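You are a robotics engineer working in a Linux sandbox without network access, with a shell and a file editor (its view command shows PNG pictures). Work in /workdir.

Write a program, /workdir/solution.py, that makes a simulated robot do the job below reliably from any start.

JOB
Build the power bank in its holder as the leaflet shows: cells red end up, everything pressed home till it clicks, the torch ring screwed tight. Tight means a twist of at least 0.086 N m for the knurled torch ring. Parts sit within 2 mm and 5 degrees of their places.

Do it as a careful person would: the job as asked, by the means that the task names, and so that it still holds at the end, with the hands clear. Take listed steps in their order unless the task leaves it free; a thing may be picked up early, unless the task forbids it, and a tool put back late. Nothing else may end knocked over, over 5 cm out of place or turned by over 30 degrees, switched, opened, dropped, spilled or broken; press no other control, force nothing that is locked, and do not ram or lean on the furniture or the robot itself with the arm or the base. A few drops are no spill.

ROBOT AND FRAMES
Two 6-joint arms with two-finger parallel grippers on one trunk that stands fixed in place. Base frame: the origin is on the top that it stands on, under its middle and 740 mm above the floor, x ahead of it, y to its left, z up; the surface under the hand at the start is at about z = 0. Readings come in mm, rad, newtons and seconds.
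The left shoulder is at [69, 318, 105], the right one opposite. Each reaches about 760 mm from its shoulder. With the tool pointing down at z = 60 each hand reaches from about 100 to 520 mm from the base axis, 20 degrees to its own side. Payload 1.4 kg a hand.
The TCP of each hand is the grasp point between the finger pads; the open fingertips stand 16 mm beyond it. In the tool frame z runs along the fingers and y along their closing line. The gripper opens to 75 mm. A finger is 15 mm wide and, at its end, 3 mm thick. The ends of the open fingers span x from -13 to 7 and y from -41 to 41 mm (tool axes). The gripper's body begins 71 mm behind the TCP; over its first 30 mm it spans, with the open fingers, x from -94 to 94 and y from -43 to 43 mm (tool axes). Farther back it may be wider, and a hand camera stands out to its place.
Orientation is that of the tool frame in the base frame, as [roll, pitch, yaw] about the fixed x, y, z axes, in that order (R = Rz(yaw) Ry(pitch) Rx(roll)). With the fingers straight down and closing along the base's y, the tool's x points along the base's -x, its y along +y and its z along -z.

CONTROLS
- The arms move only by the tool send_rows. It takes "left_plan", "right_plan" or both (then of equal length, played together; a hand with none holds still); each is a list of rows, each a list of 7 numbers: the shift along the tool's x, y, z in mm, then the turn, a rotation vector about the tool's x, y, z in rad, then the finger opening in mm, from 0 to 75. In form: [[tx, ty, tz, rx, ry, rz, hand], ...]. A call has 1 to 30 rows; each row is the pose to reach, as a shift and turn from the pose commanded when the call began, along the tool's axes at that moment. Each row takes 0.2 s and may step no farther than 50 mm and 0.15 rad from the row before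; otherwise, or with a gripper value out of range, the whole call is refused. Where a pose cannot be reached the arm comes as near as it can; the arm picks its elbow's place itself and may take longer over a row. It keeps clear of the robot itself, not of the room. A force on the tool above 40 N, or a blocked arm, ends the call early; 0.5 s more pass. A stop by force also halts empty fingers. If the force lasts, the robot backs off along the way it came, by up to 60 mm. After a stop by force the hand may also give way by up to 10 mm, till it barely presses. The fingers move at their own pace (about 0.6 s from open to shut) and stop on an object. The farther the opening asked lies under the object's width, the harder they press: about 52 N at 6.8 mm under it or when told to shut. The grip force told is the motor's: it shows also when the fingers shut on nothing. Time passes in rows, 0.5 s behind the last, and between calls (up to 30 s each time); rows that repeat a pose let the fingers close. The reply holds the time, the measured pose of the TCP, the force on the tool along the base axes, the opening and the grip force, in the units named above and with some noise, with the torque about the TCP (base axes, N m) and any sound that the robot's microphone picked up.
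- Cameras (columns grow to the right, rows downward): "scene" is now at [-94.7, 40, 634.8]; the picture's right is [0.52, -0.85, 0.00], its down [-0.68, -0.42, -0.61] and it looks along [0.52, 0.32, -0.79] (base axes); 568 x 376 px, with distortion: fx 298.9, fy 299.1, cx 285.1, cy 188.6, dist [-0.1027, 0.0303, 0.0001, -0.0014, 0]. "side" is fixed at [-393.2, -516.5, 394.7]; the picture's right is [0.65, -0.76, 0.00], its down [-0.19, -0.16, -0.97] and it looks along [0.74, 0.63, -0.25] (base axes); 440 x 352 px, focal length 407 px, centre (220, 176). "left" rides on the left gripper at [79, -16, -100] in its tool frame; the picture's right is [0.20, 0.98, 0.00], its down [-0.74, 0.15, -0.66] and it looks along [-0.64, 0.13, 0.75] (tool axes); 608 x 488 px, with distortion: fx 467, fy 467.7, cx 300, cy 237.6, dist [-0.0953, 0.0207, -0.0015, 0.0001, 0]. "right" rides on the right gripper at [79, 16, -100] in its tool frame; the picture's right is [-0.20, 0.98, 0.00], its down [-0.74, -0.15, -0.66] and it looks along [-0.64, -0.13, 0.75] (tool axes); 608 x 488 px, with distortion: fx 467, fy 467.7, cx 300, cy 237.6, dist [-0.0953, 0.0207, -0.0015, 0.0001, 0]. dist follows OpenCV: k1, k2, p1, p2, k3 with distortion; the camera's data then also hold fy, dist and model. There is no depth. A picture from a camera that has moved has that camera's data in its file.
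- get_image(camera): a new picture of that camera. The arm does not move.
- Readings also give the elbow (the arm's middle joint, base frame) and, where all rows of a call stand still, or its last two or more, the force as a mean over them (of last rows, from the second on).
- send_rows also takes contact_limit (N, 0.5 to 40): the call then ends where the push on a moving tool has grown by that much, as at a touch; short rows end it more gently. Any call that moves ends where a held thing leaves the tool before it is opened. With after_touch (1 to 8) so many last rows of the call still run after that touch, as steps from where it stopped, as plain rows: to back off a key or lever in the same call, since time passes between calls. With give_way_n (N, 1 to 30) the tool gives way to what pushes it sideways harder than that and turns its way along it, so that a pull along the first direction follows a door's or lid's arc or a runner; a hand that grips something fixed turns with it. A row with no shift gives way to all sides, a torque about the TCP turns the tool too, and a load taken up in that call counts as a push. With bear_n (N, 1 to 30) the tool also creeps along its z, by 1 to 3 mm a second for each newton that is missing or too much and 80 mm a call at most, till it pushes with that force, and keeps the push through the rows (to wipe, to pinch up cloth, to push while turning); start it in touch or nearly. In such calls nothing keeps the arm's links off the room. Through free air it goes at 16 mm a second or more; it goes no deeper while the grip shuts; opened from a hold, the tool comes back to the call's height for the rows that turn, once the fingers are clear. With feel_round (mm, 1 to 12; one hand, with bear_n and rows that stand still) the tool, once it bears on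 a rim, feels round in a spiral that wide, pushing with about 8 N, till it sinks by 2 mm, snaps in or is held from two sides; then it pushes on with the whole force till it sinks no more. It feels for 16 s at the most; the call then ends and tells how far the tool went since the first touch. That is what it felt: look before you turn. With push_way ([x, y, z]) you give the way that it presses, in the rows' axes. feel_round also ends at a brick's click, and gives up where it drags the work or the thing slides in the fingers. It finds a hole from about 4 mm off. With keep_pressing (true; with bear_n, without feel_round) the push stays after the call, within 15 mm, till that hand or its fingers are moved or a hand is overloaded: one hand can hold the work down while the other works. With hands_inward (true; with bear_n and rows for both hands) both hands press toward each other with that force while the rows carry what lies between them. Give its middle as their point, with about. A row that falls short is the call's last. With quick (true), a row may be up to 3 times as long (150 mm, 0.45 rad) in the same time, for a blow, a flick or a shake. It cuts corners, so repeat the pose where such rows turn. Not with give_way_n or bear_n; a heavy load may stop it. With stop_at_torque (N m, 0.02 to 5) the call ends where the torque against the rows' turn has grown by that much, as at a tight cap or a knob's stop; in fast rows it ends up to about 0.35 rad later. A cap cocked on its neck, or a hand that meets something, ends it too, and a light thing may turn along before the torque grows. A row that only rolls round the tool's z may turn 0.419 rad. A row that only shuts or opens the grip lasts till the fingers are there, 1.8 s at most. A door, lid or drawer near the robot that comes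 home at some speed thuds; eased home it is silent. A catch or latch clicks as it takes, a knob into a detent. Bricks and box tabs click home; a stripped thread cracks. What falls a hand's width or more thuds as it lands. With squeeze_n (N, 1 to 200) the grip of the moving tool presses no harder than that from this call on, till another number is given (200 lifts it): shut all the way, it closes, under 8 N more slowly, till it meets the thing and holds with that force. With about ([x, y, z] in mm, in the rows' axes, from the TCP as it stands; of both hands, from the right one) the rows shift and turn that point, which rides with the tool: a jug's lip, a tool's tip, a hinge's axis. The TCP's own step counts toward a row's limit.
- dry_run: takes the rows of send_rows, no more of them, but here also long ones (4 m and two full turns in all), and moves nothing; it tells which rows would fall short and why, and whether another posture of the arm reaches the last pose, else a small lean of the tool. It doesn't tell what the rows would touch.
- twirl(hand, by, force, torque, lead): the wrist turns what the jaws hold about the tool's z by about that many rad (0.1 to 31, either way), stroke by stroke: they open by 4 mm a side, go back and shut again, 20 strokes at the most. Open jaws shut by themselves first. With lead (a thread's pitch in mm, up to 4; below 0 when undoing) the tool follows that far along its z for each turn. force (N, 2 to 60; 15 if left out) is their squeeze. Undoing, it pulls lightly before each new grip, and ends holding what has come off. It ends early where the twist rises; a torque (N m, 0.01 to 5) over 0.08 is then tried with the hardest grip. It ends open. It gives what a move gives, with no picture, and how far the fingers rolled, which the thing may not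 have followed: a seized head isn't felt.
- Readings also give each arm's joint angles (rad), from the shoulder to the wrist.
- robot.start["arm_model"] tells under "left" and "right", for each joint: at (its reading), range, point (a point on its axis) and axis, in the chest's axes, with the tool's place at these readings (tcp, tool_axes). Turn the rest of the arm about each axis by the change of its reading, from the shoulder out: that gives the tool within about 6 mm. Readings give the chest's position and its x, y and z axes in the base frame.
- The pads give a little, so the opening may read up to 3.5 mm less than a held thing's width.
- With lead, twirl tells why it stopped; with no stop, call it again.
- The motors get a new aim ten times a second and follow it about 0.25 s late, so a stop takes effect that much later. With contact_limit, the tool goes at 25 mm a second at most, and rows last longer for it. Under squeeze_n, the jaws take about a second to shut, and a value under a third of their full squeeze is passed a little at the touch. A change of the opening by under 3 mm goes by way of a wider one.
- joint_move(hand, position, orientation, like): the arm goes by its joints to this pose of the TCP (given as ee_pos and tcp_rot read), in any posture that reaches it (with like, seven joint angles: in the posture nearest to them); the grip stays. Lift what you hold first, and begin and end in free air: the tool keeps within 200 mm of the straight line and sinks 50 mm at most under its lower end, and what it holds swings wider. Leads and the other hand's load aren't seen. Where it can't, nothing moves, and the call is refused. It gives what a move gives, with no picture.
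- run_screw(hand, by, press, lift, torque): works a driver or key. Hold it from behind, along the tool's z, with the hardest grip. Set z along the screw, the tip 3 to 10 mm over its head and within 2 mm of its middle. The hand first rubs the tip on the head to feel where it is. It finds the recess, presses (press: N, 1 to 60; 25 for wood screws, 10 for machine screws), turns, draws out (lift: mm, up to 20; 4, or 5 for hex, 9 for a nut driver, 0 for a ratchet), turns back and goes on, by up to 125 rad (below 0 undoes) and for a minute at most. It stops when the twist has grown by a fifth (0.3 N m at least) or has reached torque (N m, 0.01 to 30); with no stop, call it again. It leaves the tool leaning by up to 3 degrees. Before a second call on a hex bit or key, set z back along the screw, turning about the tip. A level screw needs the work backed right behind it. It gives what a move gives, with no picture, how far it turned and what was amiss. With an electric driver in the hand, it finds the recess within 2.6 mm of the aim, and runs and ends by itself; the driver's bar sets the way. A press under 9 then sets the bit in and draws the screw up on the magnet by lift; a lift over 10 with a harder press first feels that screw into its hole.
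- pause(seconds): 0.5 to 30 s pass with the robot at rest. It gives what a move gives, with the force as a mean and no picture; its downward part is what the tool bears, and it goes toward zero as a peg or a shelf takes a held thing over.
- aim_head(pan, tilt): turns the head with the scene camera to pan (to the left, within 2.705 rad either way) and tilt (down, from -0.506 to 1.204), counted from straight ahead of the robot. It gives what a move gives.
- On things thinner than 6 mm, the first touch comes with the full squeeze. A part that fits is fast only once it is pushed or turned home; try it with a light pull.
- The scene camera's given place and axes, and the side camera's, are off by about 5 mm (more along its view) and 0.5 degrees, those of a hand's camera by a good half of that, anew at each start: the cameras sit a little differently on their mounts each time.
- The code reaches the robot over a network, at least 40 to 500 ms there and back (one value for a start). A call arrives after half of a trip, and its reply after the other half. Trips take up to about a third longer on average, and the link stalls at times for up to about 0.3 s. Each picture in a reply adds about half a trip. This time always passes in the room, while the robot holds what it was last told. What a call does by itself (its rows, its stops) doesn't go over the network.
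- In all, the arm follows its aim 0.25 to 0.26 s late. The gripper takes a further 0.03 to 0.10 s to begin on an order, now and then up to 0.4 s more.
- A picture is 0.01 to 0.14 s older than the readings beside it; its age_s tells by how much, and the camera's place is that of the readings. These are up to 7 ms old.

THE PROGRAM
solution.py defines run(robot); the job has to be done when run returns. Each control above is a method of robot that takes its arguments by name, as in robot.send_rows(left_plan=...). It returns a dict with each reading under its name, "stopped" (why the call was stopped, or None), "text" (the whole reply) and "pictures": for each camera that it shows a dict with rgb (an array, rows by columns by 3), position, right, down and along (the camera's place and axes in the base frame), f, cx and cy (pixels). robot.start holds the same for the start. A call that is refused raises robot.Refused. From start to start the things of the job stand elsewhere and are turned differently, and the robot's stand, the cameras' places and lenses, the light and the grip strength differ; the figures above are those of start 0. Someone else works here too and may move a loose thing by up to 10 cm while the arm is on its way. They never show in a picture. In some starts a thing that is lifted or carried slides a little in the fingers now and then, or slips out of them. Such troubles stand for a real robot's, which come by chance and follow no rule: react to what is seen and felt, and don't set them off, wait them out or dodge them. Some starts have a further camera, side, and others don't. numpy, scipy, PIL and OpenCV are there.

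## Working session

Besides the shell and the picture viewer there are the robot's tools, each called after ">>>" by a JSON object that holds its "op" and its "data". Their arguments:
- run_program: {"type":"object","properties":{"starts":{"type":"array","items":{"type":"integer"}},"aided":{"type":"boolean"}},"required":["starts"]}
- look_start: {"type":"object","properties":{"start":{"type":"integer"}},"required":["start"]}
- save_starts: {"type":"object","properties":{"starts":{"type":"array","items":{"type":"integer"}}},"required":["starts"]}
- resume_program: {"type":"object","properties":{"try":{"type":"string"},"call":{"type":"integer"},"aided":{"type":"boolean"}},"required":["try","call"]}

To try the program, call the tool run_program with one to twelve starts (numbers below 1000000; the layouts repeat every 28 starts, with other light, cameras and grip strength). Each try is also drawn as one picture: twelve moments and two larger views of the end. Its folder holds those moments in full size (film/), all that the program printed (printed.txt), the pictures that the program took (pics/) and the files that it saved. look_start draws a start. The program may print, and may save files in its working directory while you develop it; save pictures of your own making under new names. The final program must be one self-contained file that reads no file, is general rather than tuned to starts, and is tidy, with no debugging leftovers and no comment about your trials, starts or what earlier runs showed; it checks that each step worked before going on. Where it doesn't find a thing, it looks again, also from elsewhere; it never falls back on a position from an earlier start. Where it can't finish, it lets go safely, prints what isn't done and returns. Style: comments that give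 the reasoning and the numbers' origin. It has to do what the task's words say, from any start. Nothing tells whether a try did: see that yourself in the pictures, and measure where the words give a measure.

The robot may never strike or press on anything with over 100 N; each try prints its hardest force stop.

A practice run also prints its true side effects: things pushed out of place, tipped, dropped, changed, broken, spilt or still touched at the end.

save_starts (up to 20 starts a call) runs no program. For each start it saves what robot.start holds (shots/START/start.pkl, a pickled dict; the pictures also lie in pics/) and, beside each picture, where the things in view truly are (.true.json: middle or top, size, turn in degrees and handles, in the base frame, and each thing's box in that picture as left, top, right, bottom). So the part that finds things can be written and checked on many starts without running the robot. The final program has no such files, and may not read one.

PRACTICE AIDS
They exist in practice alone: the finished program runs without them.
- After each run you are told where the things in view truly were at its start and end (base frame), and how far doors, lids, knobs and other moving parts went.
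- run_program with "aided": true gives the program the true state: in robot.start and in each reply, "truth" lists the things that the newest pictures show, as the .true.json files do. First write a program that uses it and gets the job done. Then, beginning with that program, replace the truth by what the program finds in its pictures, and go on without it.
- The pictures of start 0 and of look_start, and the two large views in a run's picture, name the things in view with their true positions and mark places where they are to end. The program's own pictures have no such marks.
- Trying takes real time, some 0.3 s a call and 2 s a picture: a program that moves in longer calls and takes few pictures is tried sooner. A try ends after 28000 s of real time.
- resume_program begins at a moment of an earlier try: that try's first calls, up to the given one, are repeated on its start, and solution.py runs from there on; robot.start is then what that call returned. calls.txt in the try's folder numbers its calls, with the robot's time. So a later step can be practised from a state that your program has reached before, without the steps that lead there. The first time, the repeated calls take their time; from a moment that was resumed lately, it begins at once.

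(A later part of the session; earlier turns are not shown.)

```bash
cd /workdir && cat src/70_job.py
```

```text
# ----------------------------------------------------------------------------
# The job.
# ----------------------------------------------------------------------------
# A step of the leaflet. Heights are those of the part's underside over the table: where it is stopped if it misses
# (entries), how much deeper it can go while held, and where it ends. force makes it click; 0 if it only lies there.
# Last come where the fingertips can press on it: their places along it, its height there and their opening.
Step = collections.namedtuple("Step", "kind entries depth seat force spots top opening")
STEPS = (Step(BLUE_PLATE, (20.8,), 0, 11, 0, (10.5, -31.5, 31.5), 2, 0),
         Step(GREY_SPACER, (18.2,), 4, 13, 12, (10.5, -31.5, 31.5), 10, 0),
         *[Step(CELL, (23,), 3, 13, 16, (0, 0), 64, 0)] * CELL.count,
         Step(ORANGE_SPACER, (77.5,), 3.5, 70.5, 14, (10.5, -31.5, 31.5), 10, 16),
         Step(RED_PLATE, (85.5,), 2.7, 80.5, 0, (10.5, -31.5, 31.5), 2, 16),
         Step(BOARD, (85.5,), 2.5, 83, 14, (10.5, -10.5), 6, 0),
         Step(SLEEVE, (80.5, 18.2), 4, 13.5, 14, (), 80, 0),
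         Step(COVER, (92,), 4, 88, 16, (0, 0), 18, 20),
         Step(REFLECTOR, (106,), 4, 98, 0, (0, 0), 10, 10),
         Step(RING, (105,), 3.3, 99, 0, (), 12, 0))
TIGHT = 0.086  # N m
# Where to aim (mm along and across) if a part does not go in. The camera is least sure along its line of sight.
RETRIES = ((0, 0), (0, 0), (1.2, 0), (-1.2, 0), (0, 1.2), (0, -1.2), (2.2, 0), (-2.2, 0))


class Job(Handler):
    def places(self, step):
        """Where a step's part belongs, in the holder's frame, in each way that the hand may face."""
        if step.kind is CELL:
            # Row by row, away from the camera first, so that no cell hides the next one's foot.
            free = [at for at in GRID if all(apart(shift(*at), thing.pose) > 9 for thing in self.built if thing.kind is CELL)]
            return [flat(*min(free, key=lambda at: (at[1], -way * at[0])), step.seat, yaw) for way, yaw in ((1, 0), (-1, np.pi))]
        place = shift(z=step.seat)
        if step.kind in (RED_PLATE, BOARD):  # they go on the pins of the orange spacer, which sways with the cells
            spacer = next(thing.pose for thing in self.built if thing.kind is ORANGE_SPACER)
            place = flat(*spacer[:2, 3], step.seat, yaw_of(spacer))
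        return self.turnings(step.kind, [place])

    def look_past(self, arm):
        """Measures both the work and the held thing in one picture."""
        self.weigh_up(arm)
        self.fix(arm, arm.view)

    def peek(self, arm, goal):
        """A large part hides the work under it. So the hand first stops aside, where edges that run both ways show."""
        over = shift(z=max(14, self.stack + 9 - goal[2, 3])) @ goal

        def shown(offset):
            camera = inv(self.holder) @ over @ shift(*offset) @ inv(arm.held) @ arm.model.mount
            edges = self.work_edges(camera[:3, 3])
            edges = edges[arm.view.sees(arm.view.project(apply(inv(camera), edges[:, :3])), 8)]
            return min(24, *(edges[:, 6:8] ** 2).sum(0)) - np.hypot(*offset) / 25

        for offset in sorted(itertools.product((0, -25, -50, -75), (0, -45, 45, -65, 65, -85, 85)), key=shown, reverse=True):
            T = over @ shift(*offset) @ inv(arm.held)
            if arm.room(T) > -0.1 and arm.travel(arm.aloft(arm.leaning(T), over[2, 3], arm.load), self.ceiling):
                self.look_past(arm)
                break
        arm.follow([arm.aloft(arm.leaning(over @ inv(arm.held)), over[2, 3], arm.load)], 0.6)

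    def enter(self, arm, goal, depth):
        """Brings the held part over goal and lowers it by depth beyond. Raises if it will not go in."""
        kind = arm.thing.kind
        for offset in RETRIES:
            aim = goal @ shift(*offset)
            for _ in range(3):
                arm.follow([arm.above(aim @ inv(arm.held), 5.5)], 0.25)
                self.look_past(arm)
                trimmed = arm.local @ arm.model.tool(arm.q + arm.need(arm.held, aim)[0]) @ arm.held
                if tilt_of(inv(aim) @ trimmed) < 1.2 * DEG and self.sunk(arm, goal) < -1.5:
                    break
                log(" tilted", tilt_of(inv(aim) @ trimmed) / DEG, self.sunk(arm, goal))  #D
            arm.line_up(arm.held, aim, 0.45, (3 if kind.round else 0.35) * DEG)
            arm.lower(arm.held, aim @ shift(z=-depth), free=False)
            if self.sunk(arm, goal) < 0.6 * depth and not arm.clicked:
                arm.push(4, TIP, 1)
            log(" entered", vec(inv(goal) @ arm.pose @ arm.held), arm.clicked)  #D
            if self.sunk(arm, goal) > 0.45 * depth or arm.clicked or not depth:
                return
            log(" MISSED")  #D
            arm.lower(arm.held, aim @ shift(z=4), free=False)
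        raise Trouble(f"the {kind.name} does not go in")

    @staticmethod
    def sunk(arm, goal):
        return goal[2, 3] - (arm.pose @ arm.held)[2, 3]

    def touch(self, arm, spot, opening=0):
        """Sets the fingertips on a spot, given in the holder's frame. Gives the pose that they were to take."""
        goal = flat(*apply(self.holder, spot), yaw_of(arm.pose @ DOWN)) @ DOWN
        arm.straight(shift(z=goal[2, 3] + 8 - (arm.pose @ TIP)[2, 3]) @ arm.pose, pace=0.3)
        arm.opening = opening
        arm.follow([arm.above(goal @ inv(TIP), 6)], 0.3)
        arm.line_up(TIP, goal, 1.5, 5 * DEG)
        arm.lower(TIP, shift(z=-1.5) @ goal, free=False)
        return goal

    def press(self, arm, step, place, proud):
        """Presses on a part, here and there and each time harder, till it clicks."""
        for count, along in enumerate(step.spots):
            self.touch(arm, apply(place, (along, 0, step.top + proud)), step.opening)
            before = arm.pose @ TIP  #D
            arm.push(max(step.force, 4) * (1 + 0.3 * count), TIP, (arm.pose @ TIP)[2, 3] - step.seat - step.top)
            log(" pressed", (inv(self.holder) @ before)[:3, 3], "to", (inv(self.holder) @ arm.pose @ TIP)[:3, 3], arm.clicked)  #D
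            if arm.clicked:
                break

    def view_work(self, arm, place, size):
        """A picture of a box in the work, with the hand empty."""
        picture = self.look_over(arm, (self.holder @ place, size), yaw_of(arm.pose @ DOWN))
        self.fix(arm, picture)
        return picture

    def locate(self, picture, part):
        """A part's pose in the holder's frame as the picture shows it, or None if it is not there."""
        kind, guess = part.kind, inv(picture.pose) @ self.holder @ part.pose
        edges, prior = (cell_top_edges, spread(5, 5, 0.1, 0.1, 0.1, 1)) if kind is CELL else (kind.edges, spread(2, 2, 3, 3, 3, 2))
        fit = best_fit(picture, edges, guess, prior, (5, 14), ((0, 0, 0), (0, 0, 5)))
        keep(self.busy, picture, kind.name, fit=fit.pose)  #D
        log(" measure", kind.name, round(fit.share, 2), vec(inv(guess) @ fit.pose), truly(self.holder @ part.pose, kind) if kind is not CELL else "")  #D
        return part.pose @ inv(guess) @ fit.pose if fit.share > 0.5 else None

    def sits(self, arm, part):
        """Looks at a part in the work. Tells whether it sits in its place, and gives its pose."""
        seen = self.locate(self.view_work(arm, *part.box), part)
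        return seen is not None and np.linalg.norm((seen - part.pose)[:3, 3]) < 1.8 and tilt_of(seen) < 3 * DEG, seen

    def set_in(self, arm, step, place):
        """Brings the held part into its place, pushes it home if the fingers have room, and lets go.
        Gives how far it then stands proud."""
        kind = step.kind
        goals = [self.holder @ place @ shift(z=entry - step.seat) for entry in step.entries]
        neighbours = [(place - thing.pose)[:2, 3] for thing in self.built if kind is thing.kind and apart(place, thing.pose) < 25]
        if step.entries[0] > 60:
            self.peek(arm, goals[0])
        else:  # a cell comes down 4 mm clear of its neighbours, as the gap between them is only 3 mm
            self.travel(arm, arm.leaning(self.holder @ shift(*sum(neighbours, np.zeros(2)) / 5, 14) @ inv(self.holder) @ goals[0] @ inv(arm.held)))
        arm.clicked = False
        for goal in goals:
            if self.sunk(arm, goal) < -20:
                arm.straight(shift(z=9) @ goal @ inv(arm.held), pace=0.3, free=False)
            self.enter(arm, goal, step.depth)
        if step.force and not any(abs(way[1]) > 10 for way in neighbours):
            for force in (step.force, 1.5 * step.force):
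                arm.push(force, arm.held @ shift(z=kind.tip), -self.sunk(arm, self.holder @ place))
                log(" pushed", force, vec(inv(self.holder @ place) @ arm.pose @ arm.held), arm.clicked)  #D
                if arm.clicked:
                    break
        proud = -self.sunk(arm, self.holder @ place)
        arm.let_go(2.5 if kind is CELL else 12)
        return proud

    def put_in(self, step):
        kind, places = step.kind, self.places(step)
        if kind is ORANGE_SPACER:
            self.right_cells()
        goals = [self.holder @ place @ shift(z=step.entries[0] - step.seat) for place in places]
        grip = self.fetch(kind, goals)
        arm, place = grip.arm, next(place for place, goal in zip(places, goals) if goal is grip.goal)
        for _ in range(3):
            proud = self.set_in(arm, step, place)
            part = Thing(kind, place, merit=0)
            self.built.append(part)
            if kind is RING:
                return self.screw(arm, part)
            if step.force and not arm.clicked:
                self.press(arm, step, place, proud)
            if kind is CELL and arm.clicked:
                return  # they are looked at when all are in
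            seated, seen = self.sits(arm, part)
            if not seated:
                self.press(arm, step, place, 8 if seen is None else max(0, seen[2, 3] - step.seat) + 30 * tilt_of(seen))
                seated, seen = self.sits(arm, part)
            if seated or arm.clicked:
                part.merit, part.pose = 1, seen if seated and kind is ORANGE_SPACER else place
                return
            self.built.remove(part)
            if seen is None:
                break
            self.seen.append(Thing(kind, self.holder @ seen))
            self.pick(self.seen[-1], grip._replace(yaw=0))
        raise Trouble(f"the {kind.name} does not sit in its place")

    def right_cells(self):
        """A cell that was brushed leans in its pocket. The fingertips draw its top back, as the spacer takes only 1.5 mm."""
        arm, cells = self.busy, [thing for thing in self.built if thing.kind is CELL]
        for _ in range(4):
            picture = self.view_work(arm, np.eye(4), (102, 39, 77))
            tops = [(cell.pose, self.locate(picture, cell)) for cell in cells]
            leaning = [(place, seen) for place, seen in tops if seen is not None and apart(place, seen) > 1.2]
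            for place, seen in sorted(leaning, key=lambda pair: -apart(*pair)):
                start = self.touch(arm, seen[:3, 3] + (0, 0, 64))
                start[:3, 3] = (arm.pose @ TIP)[:3, 3]
                way, lead = (self.holder @ (place - seen))[:3, 3] * (1, 1, 0), np.zeros(3)
                for _ in range(6):  # the soft wrist gives way, so the aim runs on till the tips have come that far
                    short = way - (arm.pose @ TIP - start)[:3, 3] * (1, 1, 0)
                    log("  drag", way, short)  #D
                    if short @ way < 0.4 * np.linalg.norm(way):
                        break
                    lead += 1.5 * short / np.linalg.norm(short)
                    arm.straight(shift(*short + lead) @ arm.pose, pace=0.1, free=False, bear=5)
                arm.push(1, TIP, 0)
            if not leaning:
                break

    def screw(self, arm, ring):
        """Turns the ring down its thread (1.5 mm a turn) in half turns, with a light squeeze, so that the pads slip
        before anything can strip. The twist shows in how far the last joint stays behind; friction blurs that
        by some 0.05 N m, so it goes on till twice what is asked is felt twice running."""
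        way, seat = arm.outward(self.holder)[0], ring.pose[2, 3]
        axis = flat(*(self.holder @ ring.pose)[:2, 3], 0, np.arctan2(way[1], way[0]))
        ring.pose, squeeze = shift(z=4) @ ring.pose, 12

        def hold(angle):
            return axis @ flat(0, 0, max(seat, ring.pose[2, 3] - 1.5 * (90 - angle) / 360), angle * DEG) @ hold_at(0, RING.tip + 1)

        def arc(start, end):
            return [arm.joints(hold(angle)) for angle in np.linspace(start, end, 13)[1:]]

        for _ in range(16):
            arm.opening = 50
            arm.follow(arc(yaw_of(inv(axis) @ arm.pose @ DOWN) / DEG, 90))
            picture = arm.look()
            self.fix(arm, picture)
            seen = self.locate(picture, ring)
            if seen is not None:
                ring.pose = flat(*ring.pose[:2, 3], seen[2, 3])
            arm.line_up(TIP, hold(90) @ TIP, 1, 4 * DEG)
            if abs((arm.pose - hold(90))[2, 3]) > 1.5:
                arm.lower(TIP, hold(90) @ TIP)
            arm.grip(0, squeeze_n=squeeze)
            felt = [-arm.STIFFNESS[5] * arm.follow(arc(start, start - 90), free=False, bear=2)[5] for start in (90, 0)]
            log("  turned", squeeze, np.array(felt), vec(inv(hold(-90)) @ arm.pose), arm.reply[arm.hand + "_wrist_torque"], arm.width)  #D
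            arm.grip(50)
            if ring.pose[2, 3] < seat + 1.5:
                if min(felt) > 2 * TIGHT:
                    return
                squeeze = min(squeeze + 3, 30)
        raise Trouble("the torch ring does not come tight")

    def persist(self, action, *arguments):
        """Does something, and begins anew after a trouble, five times at most."""
        count = len(self.built)
        for left in range(4, -1, -1):
            try:
                if left < 4 and self.busy:
                    self.recover()
                    del self.built[count:]
                return action(*arguments)
            except (Trouble, self.robot.Refused) as trouble:
                log("TROUBLE", trouble, [(f.name, f.lineno) for f in traceback.extract_tb(trouble.__traceback__)])  #D
                if not left or "was found" in str(trouble) and left < 3:
                    raise

    def work(self):
        steps = list(STEPS)
        try:
            self.persist(self.find_holder)
            self.persist(self.take_stock)
            log(' '.join(f"{t.kind.name[:4]}({t.pose[0,3]:.0f},{t.pose[1,3]:.0f},{t.pose[2,3]:.0f};{yaw_of(t.pose)/DEG:.0f})" for t in self.things))  #D
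            pickle.dump((self.holder, [(t.kind.name, t.pose) for t in self.things]), open('things.pkl', 'wb'))  #D
            while steps:
                log("===", steps[0].kind.name, "t", self.busy.reply["clock"], "call", self.robot.n)  #D
                self.persist(self.put_in, steps[0])
                del steps[0]
            print("The power bank is built and the torch ring is tight.")
        except (Trouble, self.robot.Refused) as trouble:
            print(f"Stopped, as {trouble}. Not done:", ", ".join(step.kind.name for step in steps))
        self.withdraw()

    def withdraw(self):
        """Puts down whatever is held, and takes the hand away from the work."""
        for _ in range(3):
            try:
                if self.busy:
                    self.recover()
                return self.park()
            except (Trouble, self.robot.Refused) as trouble:
                print(f"The hand is not clear yet, as {trouble}.")


def run(robot):
    Job(robot).work()
```

```bash
cd /workdir && cat src/60_plan.py
```

```text
# ----------------------------------------------------------------------------
# Picking things up.
# ----------------------------------------------------------------------------
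# A way to take a thing. The tool's pose hold counts from the thing's frame turned by yaw, which is to end at goal.
# So does slab, the frame of what the pads press on, across its y axis; that is width thick.
Grip = collections.namedtuple("Grip", "cost arm yaw hold slab width opening goal")
# What can be gripped crosswise if a thing lies too far off to be taken by its sides: the sleeve's end walls,
# the board's sockets and the cover's neck. Their place along the thing, their width, and the fingertips' height.
HANDLES = {SLEEVE: (57, 2, 66), BOARD: (40, 9, 7.5), COVER: (0, 26, 11.5)}


def hold_at(along, height, pitch=0.0):
    """The tool's pose with its fingertips there, closing across the x axis and pitched about the closing line."""
    return shift(along, 0, height) @ turn(1, -pitch) @ DOWN @ shift(z=-TIP[2, 3])


def holds(thing, steep):
    """The holds on a thing, each with a cost: best in the middle and upright. Steep ones reach farther out or farther in,
    but the camera then cannot guide the thing into its place."""
    kind = thing.kind
    tip = 0.3 if kind.tip < 0 and thing.pose[2, 3] < 7 else kind.tip  # a thin plate that lies flat on the table
    pitches = (0, 10, -10, 20) + (-20, 30, -30, 38, -40, 46) * (steep or kind is LYING_CELL)
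    alongs = (0,) if kind.round else (0, -15, 15) + (-28, 28) * steep
    rolls = (0, -10, 10, -18, 18) if kind is SLEEVE else (0,)  # the tall sleeve rights itself between the pads
    ways = [(turn(2, side * DEG), kind.size[1], tip, along, roll, 0) for side in range(0, kind.period, 180) for along in alongs for roll in rolls]
    if steep and kind in HANDLES:
        x, width, tip = HANDLES[kind]
        ways += [(flat(x, 0, 0, side * DEG), width, tip, 0, 0, 5) for side in (-90, 90)]
    for (slab, width, tip, along, roll, cost), pitch in itertools.product(ways, pitches):
        middle, lowest = shift(z=(tip + kind.size[2]) / 2), apply(hold_at(0, 0, pitch * DEG), FINGER)[:, 2].min()
        hold = slab @ middle @ turn(0, roll * DEG) @ inv(middle) @ hold_at(along, tip - lowest, pitch * DEG)
        if Bench.clearance(apply(hold, BODY), [(np.eye(4), kind.size)]) > 6:
            yield cost + abs(pitch) / 7 + abs(along) / 10 + abs(roll) / 5, hold, slab, width


def crowding(T):
    """A cost for the hand coming within 70 mm of the robot, where more and more poses are refused."""
    return max(0.0, 70 - Bench.clearance(apply(T, BODY), ROBOT)) ** 2 / 400


def strain(arm, T):
    """A cost for working at this tool pose and just above it, which grows as a joint nears its end."""
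    room = min(arm.room(T), arm.room(shift(z=15) @ T))
    if room < 0.05 or arm.room(shift(*8 * arm.outward(T)[0]) @ shift(z=15) @ T) < 0 or apply(T, BODY)[:, 2].min() < 8:
        return np.inf
    return 12 * max(0.0, 0.25 - room) + crowding(T)


class Handler(Bench):
    def grips(self, thing, goals, steep=False, ignored=None):
        """The ways to take a thing and bring it to one of the goals, the best first."""
        kind, found = thing.kind, []
        boxes = [box for box in self.obstacles(thing, ignored) if self.clearance([thing.pose[:3, 3]], [box]) < 220]
        loose = [other.box for other in self.things if other not in (thing, ignored) and other.kind is not RACK]
        top = kind.corners[kind.corners[:, 2] > 0] * (0.8, 0.6, 1)
        if min(self.clearance(apply(thing.pose @ shift(z=z), top), loose) for z in (2, 6)) < 0:
            return []  # something lies on it
        for arm, (cost, hold, slab, width) in itertools.product(self.arms, holds(thing, steep)):
            openings = (width + 22,) if kind is SLEEVE else (width + 16, width + 9)
            starts = [(yaw, strain(arm, thing.pose @ turn(2, yaw) @ hold)) for yaw in np.arange(0, 360, kind.period) * DEG]
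            ends = [strain(arm, goal @ hold) for goal in goals] if min(effort for _, effort in starts) < np.inf else []
            for yaw, effort in starts:
                T = thing.pose @ turn(2, yaw) @ hold
                effort += cost + min(ends, default=np.inf) + (arm is not self.busy) + 2 * (arm is not self.arms[0])
                for narrow, opening in enumerate(openings if effort < np.inf else ()):
                    gap = self.clearance(apply(T, np.vstack([finger_points(opening), BODY])), boxes)
                    if gap > 1.5:
                        total = effort + 3 * narrow + 0.1 * max(0, 11 - gap) ** 2 + 0.2 * abs(arm.joints(T)[5])
                        found.append(Grip(total, arm, yaw, hold, slab, width, opening, goals[np.argmin(ends)]))
                    if gap > 11:
                        break
        return sorted(found, key=lambda grip: grip.cost)

    def choose(self, thing, grips):
        """The first of the grips at which the robot is not in its own way."""
        for grip in grips[:20]:
            self.use(grip.arm)
            T = thing.pose @ turn(2, grip.yaw) @ grip.hold
            near = [shift(*offset) @ T for offset in ((0, 0, 20), (4, 0, 0), (0, 4, 0), (-4, 0, 0), (0, -4, 0))]
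            if grip.arm.can_reach([grip.arm.joints(U) for U in near if grip.arm.room(U) > 0.02], grip.opening, self.ceiling):
                return grip
        return None

    def look_over(self, arm, box, yaw):
        """A picture that shows the top of a box clear of the fingers, from near by and if it can be with the hand turned by yaw."""
        (pose, size), lens, hand = box, self.lenses[arm], np.vstack([finger_points(OPEN), BODY])
        points = apply(pose, [(x * (size[0] / 2 + 4), y * (size[1] / 2 + 4), size[2]) for x, y in around(1)])
        way, height, views = arm.outward(pose)[0], max(self.ceiling + 2, points[0, 2] + 28), []
        yaws = [yaw, *np.arctan2(way[1], way[0]) + np.array([0, -60, 60, -110, 110]) * DEG]
        for turned, back, aside in itertools.product(yaws, (0, 20, 40, 65, 95, 130), (0, -45, 45, -90, 90)):
            q = arm.aloft(arm.leaning(flat(*pose[:2, 3], 0, turned) @ shift(-back, aside) @ hold_at(0, height)), self.ceiling, hand)
            T = arm.model.tool(q)
            shown = lens.sees(lens.project(apply(inv(T @ arm.model.mount), points)), 25).mean()
            if self.clearance(apply(T, BODY), self.fixtures()) > 5:
                views.append((crowding(T) + np.hypot(back, aside) / 40 + 2 * abs(wrap(turned - yaw)) - 20 * shown, q))
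        for _, q in sorted(views, key=lambda view: view[0])[:12]:
            picture = self.visit(arm, q)
            if picture:
                return picture
        raise Trouble("the robot itself is in the way")

    def inspect(self, thing, arm, yaw):
        """Looks at a thing from near by, as it may have been moved. Tells whether it is still there."""
        picture = self.look_over(arm, thing.box, yaw)
        before = thing.pose  #D
        there = thing in self.note(picture)
        keep(arm, picture, thing.kind.name, fit=inv(picture.pose) @ thing.pose)  #D
        log(" inspect", there, vec(thing.pose), "moved", (thing.pose - before)[:3, 3], "things", len(self.things))  #D
        if not there and thing in self.seen:
            self.seen.remove(thing)
        return there

    def pick(self, thing, grip):
        arm, kind = grip.arm, thing.kind
        log(" grip", round(grip.cost, 1), arm.hand, vec(grip.hold @ shift(z=16.6) @ DOWN), grip.opening, "q", arm.joints(thing.pose @ turn(2, grip.yaw) @ grip.hold) / DEG)  #D
        pose = thing.pose @ turn(2, grip.yaw)
        over = max(14, kind.size[2] - (grip.hold @ TIP)[2, 3] + 8)
        self.travel(arm, arm.leaning(shift(z=over) @ pose @ grip.hold), grip.opening)
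        picture = arm.look()
        fit = best_fit(picture, kind.edges, inv(picture.pose) @ pose, leeway(kind), (4, 8, 20), kind.offsets)
        keep(arm, picture, kind.name, fit=fit.pose)  #D
        log(" close", round(fit.share, 2), fit.count, vec(inv(pose) @ picture.pose @ fit.pose))  #D
        if fit.share < 0.45:
            raise Trouble(f"the {kind.name} is not where it was")
        pose = picture.pose @ fit.pose
        if kind is REFLECTOR and pose[2, 3] < 20:
            pose = self.feel_table(arm, picture, pose, grip.hold)
        thing.pose, thing.weight, goal = pose, 0.0, pose @ grip.hold
        arm.follow([arm.leaning(shift(z=z) @ goal) for z in np.arange(over - 3, 15, -20)] + [arm.joints(goal)], 0.22)
        for _ in range(3):
            arm.line_up(TIP, goal @ TIP, 1.5, 2 * DEG)
            if abs((arm.pose - goal)[2, 3]) < 0.9:
                break
            arm.lower(TIP, goal @ TIP)
        hold = inv(pose) @ arm.pose
        log(" at", vec(inv(grip.hold) @ hold))  #D
        arm.grip(0, squeeze_n=200)
        if not -4.5 < arm.width - grip.width < 1.5:
            arm.grip(grip.opening)
            raise Trouble(f"the fingers missed the {kind.name}")
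        # The pads centre the thing and turn it square to them.
        hold = inv(grip.slab) @ hold
        along, _, height = apply(hold, (0, 0, TIP[2, 3]))
        arm.thing, arm.girth = thing, grip.width
        arm.held = inv(grip.slab @ hold_at(along, height, np.arctan2(hold[0, 2], -hold[2, 2])))
        self.seen.remove(thing)
        arm.follow([arm.leaning(shift(z=z) @ arm.pose) for z in (12, 26)], 0.3)
        self.weigh_up(arm)

    @staticmethod
    def feel_table(arm, picture, pose, hold):
        """The camera cannot tell how far off a small mirror is, so the open fingers touch what it stands on.
        Gives its pose, moved along the line of sight to that height."""
        pose = flat(*pose[:3, 3], yaw_of(pose))
        for z in range(-10, -22, -3):
            goal = shift(z=z) @ pose @ hold
            arm.straight(goal, pace=0.12, free=False)
            if (arm.pose - goal)[2, 3] > 3.5:
                break
        arm.push(0, TIP, 0)
        sight = pose[:3, 3] + (0, 0, REFLECTOR.size[2]) - picture.pose[:3, 3]
        log(" table", z, (arm.pose @ TIP - pose)[2, 3], (arm.pose @ TIP)[2, 3])  #D
        return shift(*sight / sight[2] * (arm.pose @ TIP - pose)[2, 3]) @ pose

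    def weigh_up(self, arm):
        """Measures how the thing sits in the fingers: it may slide along the pads, or turn between them."""
        kind, picture = arm.thing.kind, arm.look()
        J = twists(shift(z=-12) @ arm.held)
        prior = spread(3, 0.2, 0.03, 0.1, 0.1, 0.1) if kind is REFLECTOR else J.T @ spread(3, 0.3, 2, 1.5, 2, 0.5) @ J
        guess, slid = inv(arm.model.mount) @ arm.held, [(0, 0, -z) for z in np.arange(10, kind.size[2] - kind.tip, 10)]
        fit = best_fit(picture, kind.held_edges, guess, prior, (4, 14, 30), kind.offsets + slid)
        keep(arm, picture, kind.name, fit=fit.pose)  #D
        log(" held", round(fit.share, 2), fit.count, vec(inv(guess) @ fit.pose), arm.width)  #D
        if fit.share > (0.45 if kind in (SLEEVE, REFLECTOR) else 0.7):
            arm.held = arm.model.mount @ fit.pose
        blot(picture, apply(inv(arm.model.mount) @ arm.held, kind.corners), 4)
        arm.view = picture

    def free_spots(self, kind):
        """Poses on the bare table near the holder at which such a thing would lie clear of all else, the roomiest first."""
        spots, boxes = [], self.obstacles()
        for x, y in itertools.product(range(-180, 200, 20), range(-280, 300, 20)):
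            middle = shift(x, y) @ shift(*self.holder[:2, 3])
            if middle[0, 3] > 130 and self.clearance([middle[:3, 3]], boxes) > kind.size[1] / 2 + 12:
                for yaw in range(0, kind.period, 30):
                    gap = self.clearance(apply(middle @ turn(2, yaw * DEG), kind.corners), boxes)
                    if gap > 12:
                        spots.append((np.hypot(x, y) / 10 - min(gap, 32), middle @ turn(2, yaw * DEG)))
        return [spot for _, spot in sorted(spots, key=lambda pair: pair[0])]

    @staticmethod
    def turnings(kind, poses):
        """These poses in all the turns in which a thing of this kind is the same."""
        return [pose @ turn(2, yaw * DEG) for pose in poses for yaw in range(0, 360, max(30, kind.period))]

    def put_down(self, arm, spot):
        thing = arm.thing
        self.travel(arm, arm.joints(shift(z=12) @ spot @ inv(arm.held)))
        self.weigh_up(arm)
        arm.straight(shift(z=3) @ spot @ inv(arm.held), pace=0.15, free=False)
        arm.push(2, TIP, 5)
        thing.pose, thing.weight = arm.pose @ arm.held, 0.0
        if tilt_of(spot) > 1:  # a cell that is stood up
            thing = Thing(CELL, flat(*(thing.pose @ TOPPLED)[:2, 3]))
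        self.seen.append(thing)
        arm.let_go(22 if thing.kind is CELL else 12)

    def recover(self):
        """After a trouble: notes a thing that fell, gets clear, and puts down what is still held."""
        arm, thing = self.busy, self.busy.thing
        if thing and arm.width < 0.6 * arm.girth - 0.9:
            fell = arm.pose @ arm.held
            thing.pose, thing.weight, arm.thing = flat(*fell[:2, 3], thing.kind.rests[0], yaw_of(fell)), 0.0, None
            self.seen.append(thing)
        arm.follow(arm.way_up(arm.q, self.ceiling, arm.load, False), 0.6, free=False)
        if arm.astray:
            arm.learn_aim(5)
        if arm.thing:
            hand, boxes = np.vstack([finger_points(arm.girth + 12), BODY]), self.obstacles()
            for spot in self.turnings(thing.kind, self.free_spots(thing.kind)):
                T = spot @ inv(arm.held)
                if strain(arm, T) < 1 and self.clearance(apply(T, hand), boxes) > 8 and arm.can_reach([arm.joints(T)], 0, self.ceiling):
                    return self.put_down(arm, spot)
            raise Trouble(f"there is no room to put the {thing.kind.name} down")

    def take(self, thing, goals, steep=False):
        """Looks at a thing, and picks it up if it is still there and can be brought to one of the goals. Gives the grip."""
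        grip = self.choose(thing, self.grips(thing, goals, steep))
        arm = grip.arm if grip else min(self.arms, key=lambda arm: arm.outward(thing.pose)[1])
        way = (thing.pose @ turn(2, grip.yaw) @ grip.hold @ DOWN)[:, 0] if grip else arm.outward(thing.pose)[0]
        if not self.inspect(thing, arm, np.arctan2(way[1], way[0])):
            return None
        grip = self.choose(thing, [other for other in self.grips(thing, goals, steep) if other.arm is arm])
        if grip:
            self.pick(thing, grip)
        return grip

    def shift_aside(self, thing, goals):
        """Carries a thing to a free spot; with goals, to one from which it can be brought to them. Tells whether it is gone."""
        spots = self.free_spots(thing.kind)
        if goals:
            dearest = 12 if thing.kind is LYING_CELL else 6
            spots = (spot for spot in spots[:150] if any(grip.cost < dearest for grip in self.grips(Thing(thing.kind, spot), goals, ignored=thing)))
        spots = self.turnings(thing.kind, itertools.islice(spots, 5 if thing.kind.round else 20))
        if not self.grips(thing, spots, True):
            return False
        grip = self.take(thing, spots, True)
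        if grip:
            self.put_down(grip.arm, grip.goal)
        return bool(grip) or thing not in self.seen

    def rake(self, thing):
        """Draws a low thing that cannot be gripped 60 mm over the table, with the shut fingertips on it. Tells whether it could."""
        arm, kind = min(self.arms, key=lambda arm: arm.outward(thing.pose)[1]), thing.kind
        way, reach = arm.outward(thing.pose)
        top = flat(*apply(thing.pose, (-0.2 * kind.size[0] * np.sign(way @ thing.pose[:3, 0]), 0, kind.size[2])), np.arctan2(way[1], way[0]))
        hand, boxes, plans = np.vstack([finger_points(0), BODY]), self.obstacles(thing), []
        for pitch, yaw, heading in itertools.product(range(-34, 47, 10), (0, -30, 30), np.arange(0, 360, 20) * DEG):
            T, draw = top @ turn(2, yaw * DEG) @ hold_at(0, 0, pitch * DEG), shift(60 * np.cos(heading), 60 * np.sin(heading))
            cost = strain(arm, T) + strain(arm, draw @ T) + abs(pitch) / 10 + abs(arm.outward(draw @ top)[1] - 300) / 5
            if (cost < np.inf and min(self.clearance(apply(U, hand), boxes) for U in (T, draw @ T)) > 5
                    and self.clearance(apply(draw @ thing.pose, kind.corners), boxes) > 8):
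                plans.append((cost, T, draw))
        for _, T, draw in sorted(plans, key=lambda plan: plan[0])[:20] if kind.size[2] < 20 else ():
            self.use(arm)
            if arm.can_reach([arm.joints(U) for U in (shift(z=14) @ T, T, draw @ T)], 0, self.ceiling):
                log(" rake", kind.name, vec(T), draw[:2, 3])  #D
                self.travel(arm, arm.joints(shift(z=14) @ T), 0)
                arm.straight(shift(z=-3) @ T, pace=0.15, free=False, bear=3)
                arm.straight(draw @ shift(z=-3) @ T, pace=0.15, free=False, bear=3)
                thing.pose, thing.weight = draw @ thing.pose, 0.0
                return True
        return False

    def make_way(self, thing, goals):
        """Does something about a thing that cannot be brought to its goal as it lies."""
        log(" make way", thing.kind.name)  #D
        if self.shift_aside(thing, goals):
            return
        spots = self.turnings(thing.kind, [thing.pose])
        hemmed_in = not self.grips(thing, spots, True)
        for other in sorted(self.things, key=lambda other: apart(other.pose, thing.pose))[1:5] if hemmed_in else ():
            if other.kind is not RACK and self.grips(thing, spots, True, other) and self.shift_aside(other, None):
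                return
        if not self.rake(thing):
            raise Trouble(f"the {thing.kind.name} cannot be gripped where it lies")

    def stand_up_cell(self):
        """The hand takes a fallen cell leaning toward its red end, and leans the other way to set it down."""
        boxes = self.obstacles()
        spots = sorted(self.free_spots(CELL)[:200], key=lambda spot: -self.clearance([spot[:3, 3] + (0, 0, 30)], boxes))[:4]
        grip = self.fetch(LYING_CELL, [spot @ inv(TOPPLED) for spot in self.turnings(CELL, spots)])
        self.put_down(grip.arm, grip.goal)

    def fetch(self, kind, goals):
        """Takes up a thing of this kind so that it can be brought to one of the goals. Gives the grip."""
        def cost(thing):
            return min([grip.cost for grip in self.grips(thing, goals)] + [50]) + 5 * thing.tries + apart(thing.pose, self.holder) / 200

        near = self.holder
        for _ in range(7):
            self.search(kind, near)
            if kind is CELL and self.known(LYING_CELL):
                self.stand_up_cell()
            if not self.known(kind):
                raise Trouble(f"no {kind.name} was found")
            thing = min(self.known(kind), key=cost)
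            near, thing.tries = thing.pose, thing.tries + 1
            grip = self.take(thing, goals)
            if grip:
                return grip
            if thing in self.seen:
                self.make_way(thing, goals)
        raise Trouble(f"the {kind.name} could not be picked up")
```

```bash
cd /workdir && cat src/55_bench.py src/50_find.py
```

```text
# ----------------------------------------------------------------------------
# The work bench: where the holder and the parts are.
# ----------------------------------------------------------------------------
# The robot's fixed parts as boxes (pose and size; round if as long as wide): the head's post, which leans back, and the arms' bases.
ROBOT = [(shift(5, 0), (115, 115, 50)), (shift(10, 0) @ turn(1, -0.2), (70, 70, 700)),
         *[(shift(*base[:2]), (100, 100, 140)) for base in ARM_BASE.values()]]


class Bench:
    # The hand's views of the holder for calibrating: the tool's yaw, outward lean and sideways lean (degrees)
    # and the camera's distance. They turn each wrist joint both ways and keep the fingers above the parts.
    VANTAGES = ((-90, 0, 0, 250), (-50, 15, 10, 260), (0, 0, -15, 240), (0, 5, 10, 270), (50, -12, 0, 225),
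                (100, 10, 10, 240), (80, 0, 0, 225))

    def __init__(self, robot):
        self.robot = robot
        self.arms = [Arm(robot, hand) for hand in ARM_BASE]
        self.lenses = {}  # a picture of each hand, to tell what it would see from elsewhere
        self.calibration = None
        self.busy = None  # the arm that is not parked
        self.seen = []  # what was taken for a loose part or a rack
        self.blocks = []  # the tray's blocks, as boxes
        self.built = []  # the parts in the holder, with their poses in its frame

    @property
    def holder(self):
        return self.calibration.holder

    @property
    def things(self):
        return [thing for kind in KINDS for thing in self.known(kind)]

    @property
    def stack(self):
        """The height of the work in the holder, with 7 mm for the pins, sockets or neck on its top part."""
        return max([19.0] + [thing.pose[2, 3] + thing.kind.size[2] + 7 for thing in self.built])

    @property
    def ceiling(self):
        """The height above which the hand and its load may cross: the tallest part, the sleeve, stands 80 high."""
        return max(95.0, self.stack + 12)

    def work_edges(self, eye):
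        """The edges of the holder and of the large parts in it, less what they hide of each other."""
        owners = [(None, holder_edges(eye))]
        for thing in self.built:
            if thing.merit and thing.kind in (GREY_SPACER, ORANGE_SPACER, SLEEVE, COVER):
                owners.append((thing, moved(thing.pose, thing.kind.edges, eye)))
        return np.vstack([edges[~self.behind(eye, edges[:, :3], [thing.box for thing in self.built if thing is not owner])]
                          for owner, edges in owners])

    @staticmethod
    def behind(eye, points, boxes):
        """Which points these boxes hide from the eye."""
        found = np.zeros(len(points), bool)
        for pose, size in boxes:
            found |= hidden(apply(inv(pose), eye), apply(inv(pose), points), np.multiply(size, (-0.5, -0.5, 0)), np.multiply(size, (0.5, 0.5, 1)))
        return found

    def park(self):
        if self.busy:
            self.busy.travel(PARKED, self.ceiling)
        self.busy = None

    def use(self, arm):
        """One arm works at a time."""
        if arm is not self.busy:
            self.park()
        self.busy = arm

    def travel(self, arm, q, opening=None):
        self.use(arm)
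        if not arm.travel(q, self.ceiling, opening):
            raise Trouble("the robot itself is in the way")

    def visit(self, arm, q):
        """A picture from the posture q, or None if the robot itself is in the way."""
        self.use(arm)
        return arm.look() if arm.travel(q, self.ceiling, OPEN) else None

    def find_holder(self):
        for arm in self.arms:
            arm.learn_aim(rise=15)
            self.travel(arm, PARKED)
            self.busy, self.lenses[arm] = None, arm.look()
        pan = self.robot.start["head pan, tilt"][0]
        for aside in (0.0, -0.6, 0.6):
            self.robot.aim_head(pan=pan + aside, tilt=0.98)
            for guess in find_holders(Picture(self.robot.get_image(camera="scene")["pictures"]["scene"]))[:2]:
                for arm in self.arms:
                    arm.model.set(0 * arm.model.errors)
                self.calibration = Calibration([arm.model for arm in self.arms], guess)
                self.arms.sort(key=lambda arm: arm.outward(guess)[1])
                if self.calibrate(self.arms[0]):
                    # The other arm joins in only where it is near enough to look at the holder.
                    if self.arms[1].outward(guess)[1] > 540 or not self.calibrate(self.arms[1]):
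                        del self.arms[1]
                    return
        raise Trouble("the holder was not found")

    def calibrate(self, arm):
        """Looks at the holder from several sides, first from high up. Tells whether it is there."""
        middle = apply(self.holder, [(0, 0, HOLDER_TOP)])
        corners = apply(self.holder, [(x, y, HOLDER_TOP) for x in (-75, 0, 75) for y in (-40, 0, 40)])
        if not any(self.view_holder(*view) for views in self.overviews(corners, [arm], 2) for view in views):
            return False
        way = arm.outward(self.holder)[0]
        for yaw, out, side, distance in self.VANTAGES:
            T = turn(2, np.arctan2(way[1], way[0])) @ turn(1, -out * DEG) @ turn(0, side * DEG) @ turn(2, yaw * DEG) @ DOWN
            ahead = apply(T @ arm.model.mount, [(0, -0.22 * distance, distance)])  # in the picture's free half
            T = shift(*(middle - ahead)[0]) @ T
            T = shift(*way * max(0, 175 - arm.outward(T @ WRIST)[1])) @ T  # keeps the wrist off the arm itself
            if arm.room(T) > -0.3:
                self.view_holder(arm, arm.aloft(arm.leaning(T), self.ceiling, finger_points(OPEN)))
        log("errors", arm.hand, (arm.model.errors / arm.model.SIGMA).round(1), vec(self.holder))  #D
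        return True

    def view_holder(self, arm, q):
        """Adds a picture of the fingers and the holder to the calibration. Tells whether the holder was in it."""
        picture, calibration = self.visit(arm, q), self.calibration
        if picture is None:
            return False
        first = not any(model is arm.model for model, *_ in calibration.holder_views)
        masked, picture.clear = picture.clear, np.ones_like(picture.clear)
        J = twists(inv(arm.model.mount))
        fit = Fit(picture, lambda eye: finger_edges(OPEN), inv(arm.model.mount), J.T @ spread(2, 2, 3, 0.3, 0.3, 0.3) @ J,
                  (20, 16, 12, 8, 5, 3, 2) if first else (6, 3, 2))
        if fit.share > 0.5:
            calibration.finger_views.append((arm.model, fit))
        fingers = fit.share  #D
        picture.clear = masked
        guess, prior = calibration.prior(arm.model, arm.q)
        fit = best_fit(picture, holder_edges, guess, prior / 4, (14,), around(8, 4 if first else 1))
        keep(arm, picture, "holder", fit=fit.pose)  #D
        log("cal", round(fingers, 2), round(fit.share, 2), fit.count, vec(inv(guess) @ fit.pose))  #D
        if fit.share < 0.62 or fit.count < 40:
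            return False
        calibration.holder_views.append((arm.model, arm.q, fit))
        calibration.solve(3)
        return True

    def lookouts(self, arm):
        """Postures in which the hand's camera looks down from 300 to 400 mm, near the arm or farther out.
        Toward the middle the head's post ends the swing."""
        inward = -1 if arm.hand == "left" else 1
        postures = ((-12, 17, 0, 22), (-12, 17, 0, 0), (2, -10, 14, 22), (8, -32, 30, 22))
        for swing, (shoulder, elbow, lean, roll), side in itertools.product(range(-119, 78, 7), postures, (-1, 1)):
            q = np.array([inward * swing, shoulder, elbow, -lean - shoulder - elbow, roll * side, -90 * side]) * DEG
            if (roll or swing > 60) and self.clearance(apply(arm.model.tool(q), BODY), self.fixtures()) > 45:
                yield q

    def overviews(self, points, arms, rounds):
        """Rounds of few lookouts (arm and joints); with each round every point is seen from one place more."""
        choices, shown = [], []
        for arm in arms:
            lens = self.lenses[arm]
            margin = cv2.distanceTransform(np.pad(lens.clear, 1).astype(np.uint8), cv2.DIST_L2, 3)
            for q in self.lookouts(arm):
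                P = apply(inv(arm.model.tool(q) @ arm.model.mount), points)
                inside = sample(margin, lens.project(P)[None] + 1)[0]
                choices.append((arm, q))
                shown.append((inside > 30) * (P[:, 2] < 520) * (1 + inside / 3000))
        shown, wanted = np.array(shown), np.zeros(len(points))
        for _ in range(rounds):
            wanted, picked = wanted + 1, []
            while (shown @ (wanted > 0)).max() > 0.004 * len(points):
                best = (shown @ (wanted > 0)).argmax()
                wanted, shown[best] = wanted - (shown[best] > 0), 0
                picked.append(choices[best])
            yield sorted(picked, key=lambda view: (view[0] is not self.busy, view[1][5], view[1][0] * view[1][5]))

    def fixtures(self):
        """What stands in the room: the robot, the leaflet on its stand behind the holder, and the walls at their nearest."""
        x, y = self.holder[:2, 3]
        return [*ROBOT, (shift(x + 270, y + 35) @ turn(1, 0.2) @ shift(200), (400, 490, 900)),
                (shift(x + 620, y), (400, 3000, 900)), (shift(x, y + 750), (3000, 400, 900))]

    def holder_boxes(self):
        return [(self.holder, (150, 80, 15)), (self.holder, (117, 54, self.stack))]

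    def obstacles(self, *ignored):
        return self.fixtures() + self.holder_boxes() + self.blocks + [thing.box for thing in self.things if thing not in ignored]

    @staticmethod
    def clearance(points, boxes):
        """The least distance of the points from the boxes; below 0 inside one."""
        least = np.inf
        for pose, size in boxes:
            out = abs(apply(inv(pose), points) - (0, 0, size[2] / 2))
            out = np.c_[np.hypot(*out.T[:2]), out[:, 2]] - np.array(size[1:]) / 2 if size[0] == size[1] else out - np.array(size) / 2
            least = min(least, (np.linalg.norm(np.maximum(out, 0), axis=1) + np.minimum(out.max(1), 0)).min())
        return least

    def zone(self):
        """Points all over the stretch of table on which the job's parts may lie."""
        x, y = self.holder[:2, 3]
        points = np.array([(a, b, 30.0) for a in np.arange(-20, x + 330, 25) for b in np.arange(y - 420, y + 360, 25)])
        return points[np.min([np.linalg.norm(points[:, :2] - base[:2], axis=1) for base in [*ARM_BASE.values(), (0, 0)]], 0) > 70]

    def wanted(self, kind):
        if kind is LYING_CELL:  # a standing one can look the same, so these are sought only when none stands any more
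            return self.wanted(CELL) if len(self.built) > 1 and not self.known(CELL) else 0
        return kind.count - sum(thing.kind is kind for thing in self.built)

    def known(self, kind, least=0.0):
        """The surest things of a kind, as many as the job still has."""
        found = sorted((thing for thing in self.seen if thing.kind is kind and thing.merit > least), key=lambda thing: -thing.merit)
        return found if kind is CELL and self.wanted(kind) else found[:self.wanted(kind)]

    def note(self, picture):
        """Brings the list of things up to date with a picture, and gives those that it shows."""
        shown = []
        for new in sorted(sightings(picture, [kind for kind in KINDS if self.wanted(kind)]), key=lambda thing: -thing.merit):
            if self.clearance([new.pose[:3, 3] * (1, 1, 0) + (0, 0, 7)], self.fixtures() + self.holder_boxes()) < 0:
                continue  # the work itself, or a drawing on the leaflet
            same = [thing for thing in self.seen if thing.kind is new.kind and apart(thing.pose, new.pose) < 16 + new.kind.size[0] / 6]
            old = min(same, key=lambda thing: apart(thing.pose, new.pose), default=None)
            if old is None:
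                self.seen.append(new)
            elif old not in shown:
                old.merit = max(old.merit, new.merit)
                if new.weight > 0.5 * old.weight:
                    old.pose, old.weight = new.pose, new.weight
            shown.append(old or new)
        for thing in [thing for thing in self.seen if thing not in shown and thing.kind is not RACK]:
            top = apply(thing.pose, thing.kind.corners[thing.kind.corners[:, 2] > 0] * (1.3, 1.3, 1))
            clear = picture.sees(picture.pixels(top), 15) & ~self.behind(picture.pose[:3, 3], top, self.obstacles(thing))
            if clear.all() and 60 < apply(inv(picture.pose), top)[:, 2].mean() < 270:
                self.seen.remove(thing)  # it would be in plain view, so it is gone
        return shown

    def survey(self, points, rounds, counts):
        """Looks over these points of the table, round by round, till so many things of each kind are known.
        Within a round only sure ones count: the best false sightings reach a merit of 0.8."""
        def enough(least):
            return all(len(self.known(kind, least)) >= count for kind, count in counts.items()) or self.known(LYING_CELL, least)

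        for views in self.overviews(points, self.arms, rounds) if len(points) and not enough(0) else ():
            for view in itertools.takewhile(lambda view: not enough(0.8), views):
                picture = self.visit(*view)
                if picture:
                    self.note(picture)
                    keep(view[0], picture, "survey")  #D
            log(" surveyed", [len(self.known(kind)) for kind in counts])  #D
            if enough(0):
                break

    def take_stock(self):
        self.survey(self.zone(), 2, {kind: kind.count for kind in KINDS})
        # The tray's three blocks stand in a row, 74 mm apart, with the contact plates on the first two.
        for blue, red in itertools.product(self.known(BLUE_PLATE), self.known(RED_PLATE)):
            if abs(apart(blue.pose, red.pose) - 74) < 12:
                side = np.sign((inv(blue.pose) @ red.pose)[1, 3])
                tray = flat(*red.pose[:2, 3], 0, yaw_of(blue.pose) + wrap(yaw_of(red.pose) - yaw_of(blue.pose), np.pi) / 2)
                self.blocks = [(tray, (140, 214, 3)), (tray @ shift(0, 74 * side), (44, 24, 12))]

    def search(self, kind, near):
        """Looks for a thing that is missing: first round the place where it last was, then everywhere."""
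        zone = self.zone()
        self.survey(zone[np.linalg.norm((zone - near[:3, 3])[:, :2], axis=1) < 125], 2, {kind: 1})
        self.survey(zone, 3, {kind: 1})

    def fix(self, arm, picture):
        """Corrects the arm's pose by a picture of the work."""
        prior = self.calibration.prior(arm.model, arm.q)[1] / 4 if arm.sure is None else arm.sure
        guess = inv(picture.pose) @ self.holder
        fit = best_fit(picture, self.work_edges, guess, prior, (4, 10))
        keep(arm, picture, "fix", fit=fit.pose, built=[(t.kind.name, t.pose) for t in self.built])  #D
        log(" fix", round(fit.share, 2), fit.count, vec(inv(guess) @ fit.pose), "sd", np.sqrt(np.diag(np.linalg.inv(fit.info + prior)))[:3])  #D
        if fit.count > 8 and fit.share > 0.45 + 3 / fit.count:
            if arm.sure is None and fit.count > 20:
                self.calibration.holder_views.append((arm.model, arm.q, fit))
                self.calibration.solve(1)
            arm.local = self.holder @ inv(arm.model.tool(arm.q) @ arm.model.mount @ fit.pose)
            arm.sure = np.linalg.inv(np.linalg.inv(prior + fit.info) + self.calibration.expect(arm.model, arm.q)[2])
            picture.pose = arm.pose @ arm.model.mount


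# ----------------------------------------------------------------------------
# Finding things in a picture.
# ----------------------------------------------------------------------------
def peaks(score, least, apart):
    """Rows and columns of the local maxima above least, the highest first."""
    top = (score > least) & (score == cv2.dilate(score, np.ones((apart, apart), np.uint8)))
    return sorted(zip(*np.nonzero(top)), key=lambda at: -score[at])


def find_holders(picture):
    """Poses at which the scene picture may show the holder, the likeliest first: a white frame
    that is brighter on all four sides than both the black foot in it and the mat round it."""
    step = 3.0  # mm, about a pixel
    y, x = np.meshgrid(np.arange(-750, 750, step), np.arange(100, 600, step))
    uv = picture.pixels(np.stack([x, y, np.full(x.shape, HOLDER_TOP)], -1))
    blue = np.log(sample(picture.smooth, uv)[..., 2] + 12)
    v, u = np.meshgrid(*[np.arange(-36, 37) * step] * 2)
    yaws, scores = np.arange(0, 180, 6) * DEG, []
    for yaw in yaws:
        a, b = u * np.cos(yaw) + v * np.sin(yaw), v * np.cos(yaw) - u * np.sin(yaw)

        def mean(where):
            return cv2.filter2D(blue, -1, where.astype(np.float32) / where.sum())

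        foot = np.maximum(*[mean((abs(a - s * 27) < 26) & (abs(b) < 20)) for s in (-1, 1)])
        frame = np.array([mean((abs(a - s * 68) < 5) & (abs(b) < 24)) for s in (-1, 1)]
                         + [mean((abs(b - s * 35) < 4) & (abs(a) < 60)) for s in (-1, 1)])
        mat = np.array([mean((abs(a - s * 90) < 7) & (abs(b) < 30)) for s in (-1, 1)]
                       + [mean((abs(b - s * 56) < 7) & (abs(a) < 60)) for s in (-1, 1)])
        scores.append(np.minimum(0.7 * (frame.min(0) - foot), np.median(frame - mat, 0)) * picture.sees(uv))
    scores = np.array(scores, np.float32)
    found = []
    for at in peaks(scores.max(0), 0.2, 21)[:4]:
        guess = inv(picture.pose) @ flat(x[at], y[at], 0, yaws[scores.argmax(0)[at]])
        fit = Fit(picture, holder_edges, guess, spread(4, 4, 0.1, 0.1, 0.1, 4), (3, 2))
        T = picture.pose @ fit.pose
        found.append((scores.max(0)[at] * fit.share, flat(T[0, 3], T[1, 3], 0, yaw_of(T))))
        log("holder?", vec(found[-1][1]), round(scores.max(0)[at], 2), round(fit.share, 2))  #D
    return [T for _, T in sorted(found, key=lambda pair: -pair[0])]


class TopView:
    """A picture laid out on a level grid, in which the edges of a thing are sought at every place and turn."""

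    def __init__(self, picture, step):
        self.picture, self.step, self.levels, self.maps = picture, step, {}, {}
        u, v = np.meshgrid(np.linspace(0, picture.width, 5), np.linspace(0, 0.83 * picture.height, 5))
        shown = np.vstack([picture.on_plane(np.c_[u.ravel(), v.ravel()], z)[:, :2] for z in (0, 65)])
        shown = np.clip(shown, picture.pose[:2, 3] - 420, picture.pose[:2, 3] + 420)
        low, high = shown.min(0) - 20, shown.max(0) + 20
        self.y, self.x = np.meshgrid(np.arange(low[1], high[1], step), np.arange(low[0], high[0], step))

    def level(self, z):
        """The slopes along x and y of the colours' logarithms on the plane at height z, over two steps of the grid."""
        if z not in self.levels:
            uv = self.picture.pixels(np.stack([self.x, self.y, np.full(self.x.shape, z)], -1))
            log = np.log(sample(self.picture.smooth, uv) + 12)
            shown = cv2.erode(self.picture.sees(uv).astype(np.float32), None)[..., None]
            self.levels[z] = [cv2.Sobel(log, -1, 1 - k, k, scale=0.25) * shown for k in (1, 0)]
        return self.levels[z]

    def edge_map(self, z, colour, sector, border):
        """How well (0 to 100) an edge of this colour shows within a step of each place, facing one of 16 ways."""
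        key = (round(z / 3) * 3, tuple(colour), border)
        if key not in self.maps:
            gx, gy = (slope @ np.float32(colour if colour.any() else 4 * BRIGHT) for slope in self.level(key[0]))
            strength, way = cv2.cartToPolar(-gx, -gy)
            strength = np.uint8(np.clip(250 * strength - 30, 0, 100))
            way = np.uint8(np.rint(way * 32 / np.pi))
            period = 64 if colour.any() else 32
            self.maps[key] = [np.pad(cv2.dilate(strength * ((way + np.uint8(67 - 4 * k)) % period <= 6), None), border).astype(np.uint16)
                              for k in range(16)]
        return self.maps[key][sector % 16]

    def search(self, kind, most):
        """The level poses at which the most of a kind's edges show."""
        border, (rows, columns) = int(np.linalg.norm(kind.size[:2]) / 2 / self.step) + 2, self.x.shape
        yaws = [0.0] if kind.round else np.arange(0, kind.period * DEG, 4 * self.step / kind.size[0])
        scores = np.zeros((len(yaws), rows, columns), np.uint16)
        for score, yaw in zip(scores, yaws):
            places = np.rint(apply(turn(2, yaw), kind.template[:, :3]) / self.step).astype(int) + border
            sectors = np.rint((np.arctan2(kind.template[:, 7], kind.template[:, 6]) + yaw) * 8 / np.pi).astype(int)
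            for edge, (i, j, _), sector in zip(kind.template, places, sectors):
                score += self.edge_map(edge[2] + kind.rests[0], edge[9:], sector, border)[i:i + rows, j:j + columns]
        best = cv2.GaussianBlur(scores.max(0).astype(np.float32), (0, 0), 0.7) / (100 * len(kind.template))
        return [flat(self.x[at], self.y[at], kind.rests[0], yaws[scores[:, at[0], at[1]].argmax()])
                for at in peaks(best, 0.15, int(kind.size[1] / self.step))[:most]]


class Thing:
    """A thing on the table. merit says how surely it is one, weight how well its pose is known."""

    def __init__(self, kind, pose, merit=1.0, weight=0.0):
        self.kind, self.pose, self.merit, self.weight = kind, pose, merit, weight
        self.tries = 0  # how often it was gone for in vain

    @property
    def box(self):
        return self.pose, self.kind.size


def leeway(kind):
    """How far a thing's pose may be from a guess at it. The board may lean on something; a lying cell hardly shows its height."""
    return spread(8, 8, 6, 6, 6, 4) if kind is BOARD else spread(5, 5, 0.2 if kind is LYING_CELL else 2, 1, 1, 3)


def sightings(picture, kinds):
    """The things of these kinds in a hand's picture. Other things that look alike fit by up to 0.6 of their edges."""
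    views = {False: TopView(picture, 2.0), True: TopView(picture, 1.0)}
    for kind in kinds:
        for T in views[kind.round].search(kind, kind.count + 3):
            eye = picture.pose[:3, 3]
            guesses = [shift(*(T[:3, 3] - eye) * (z - T[2, 3]) / (T[2, 3] - eye[2])) @ T for z in kind.rests]
            fit = max((Fit(picture, kind.edges, inv(picture.pose) @ U, leeway(kind), (5, 3, 2) if kind.round else (10, 6, 3, 2))
                       for U in guesses), key=lambda fit: fit.count)
            whole = fit.count / len(kind.edges(inv(fit.pose)[:3, 3]))
            if fit.share > 0.62 and whole > 0.45:
                yield Thing(kind, picture.pose @ fit.pose, (2 * fit.share + whole) / 3, whole ** 2 / np.linalg.norm(fit.pose[:3, 3]))
```

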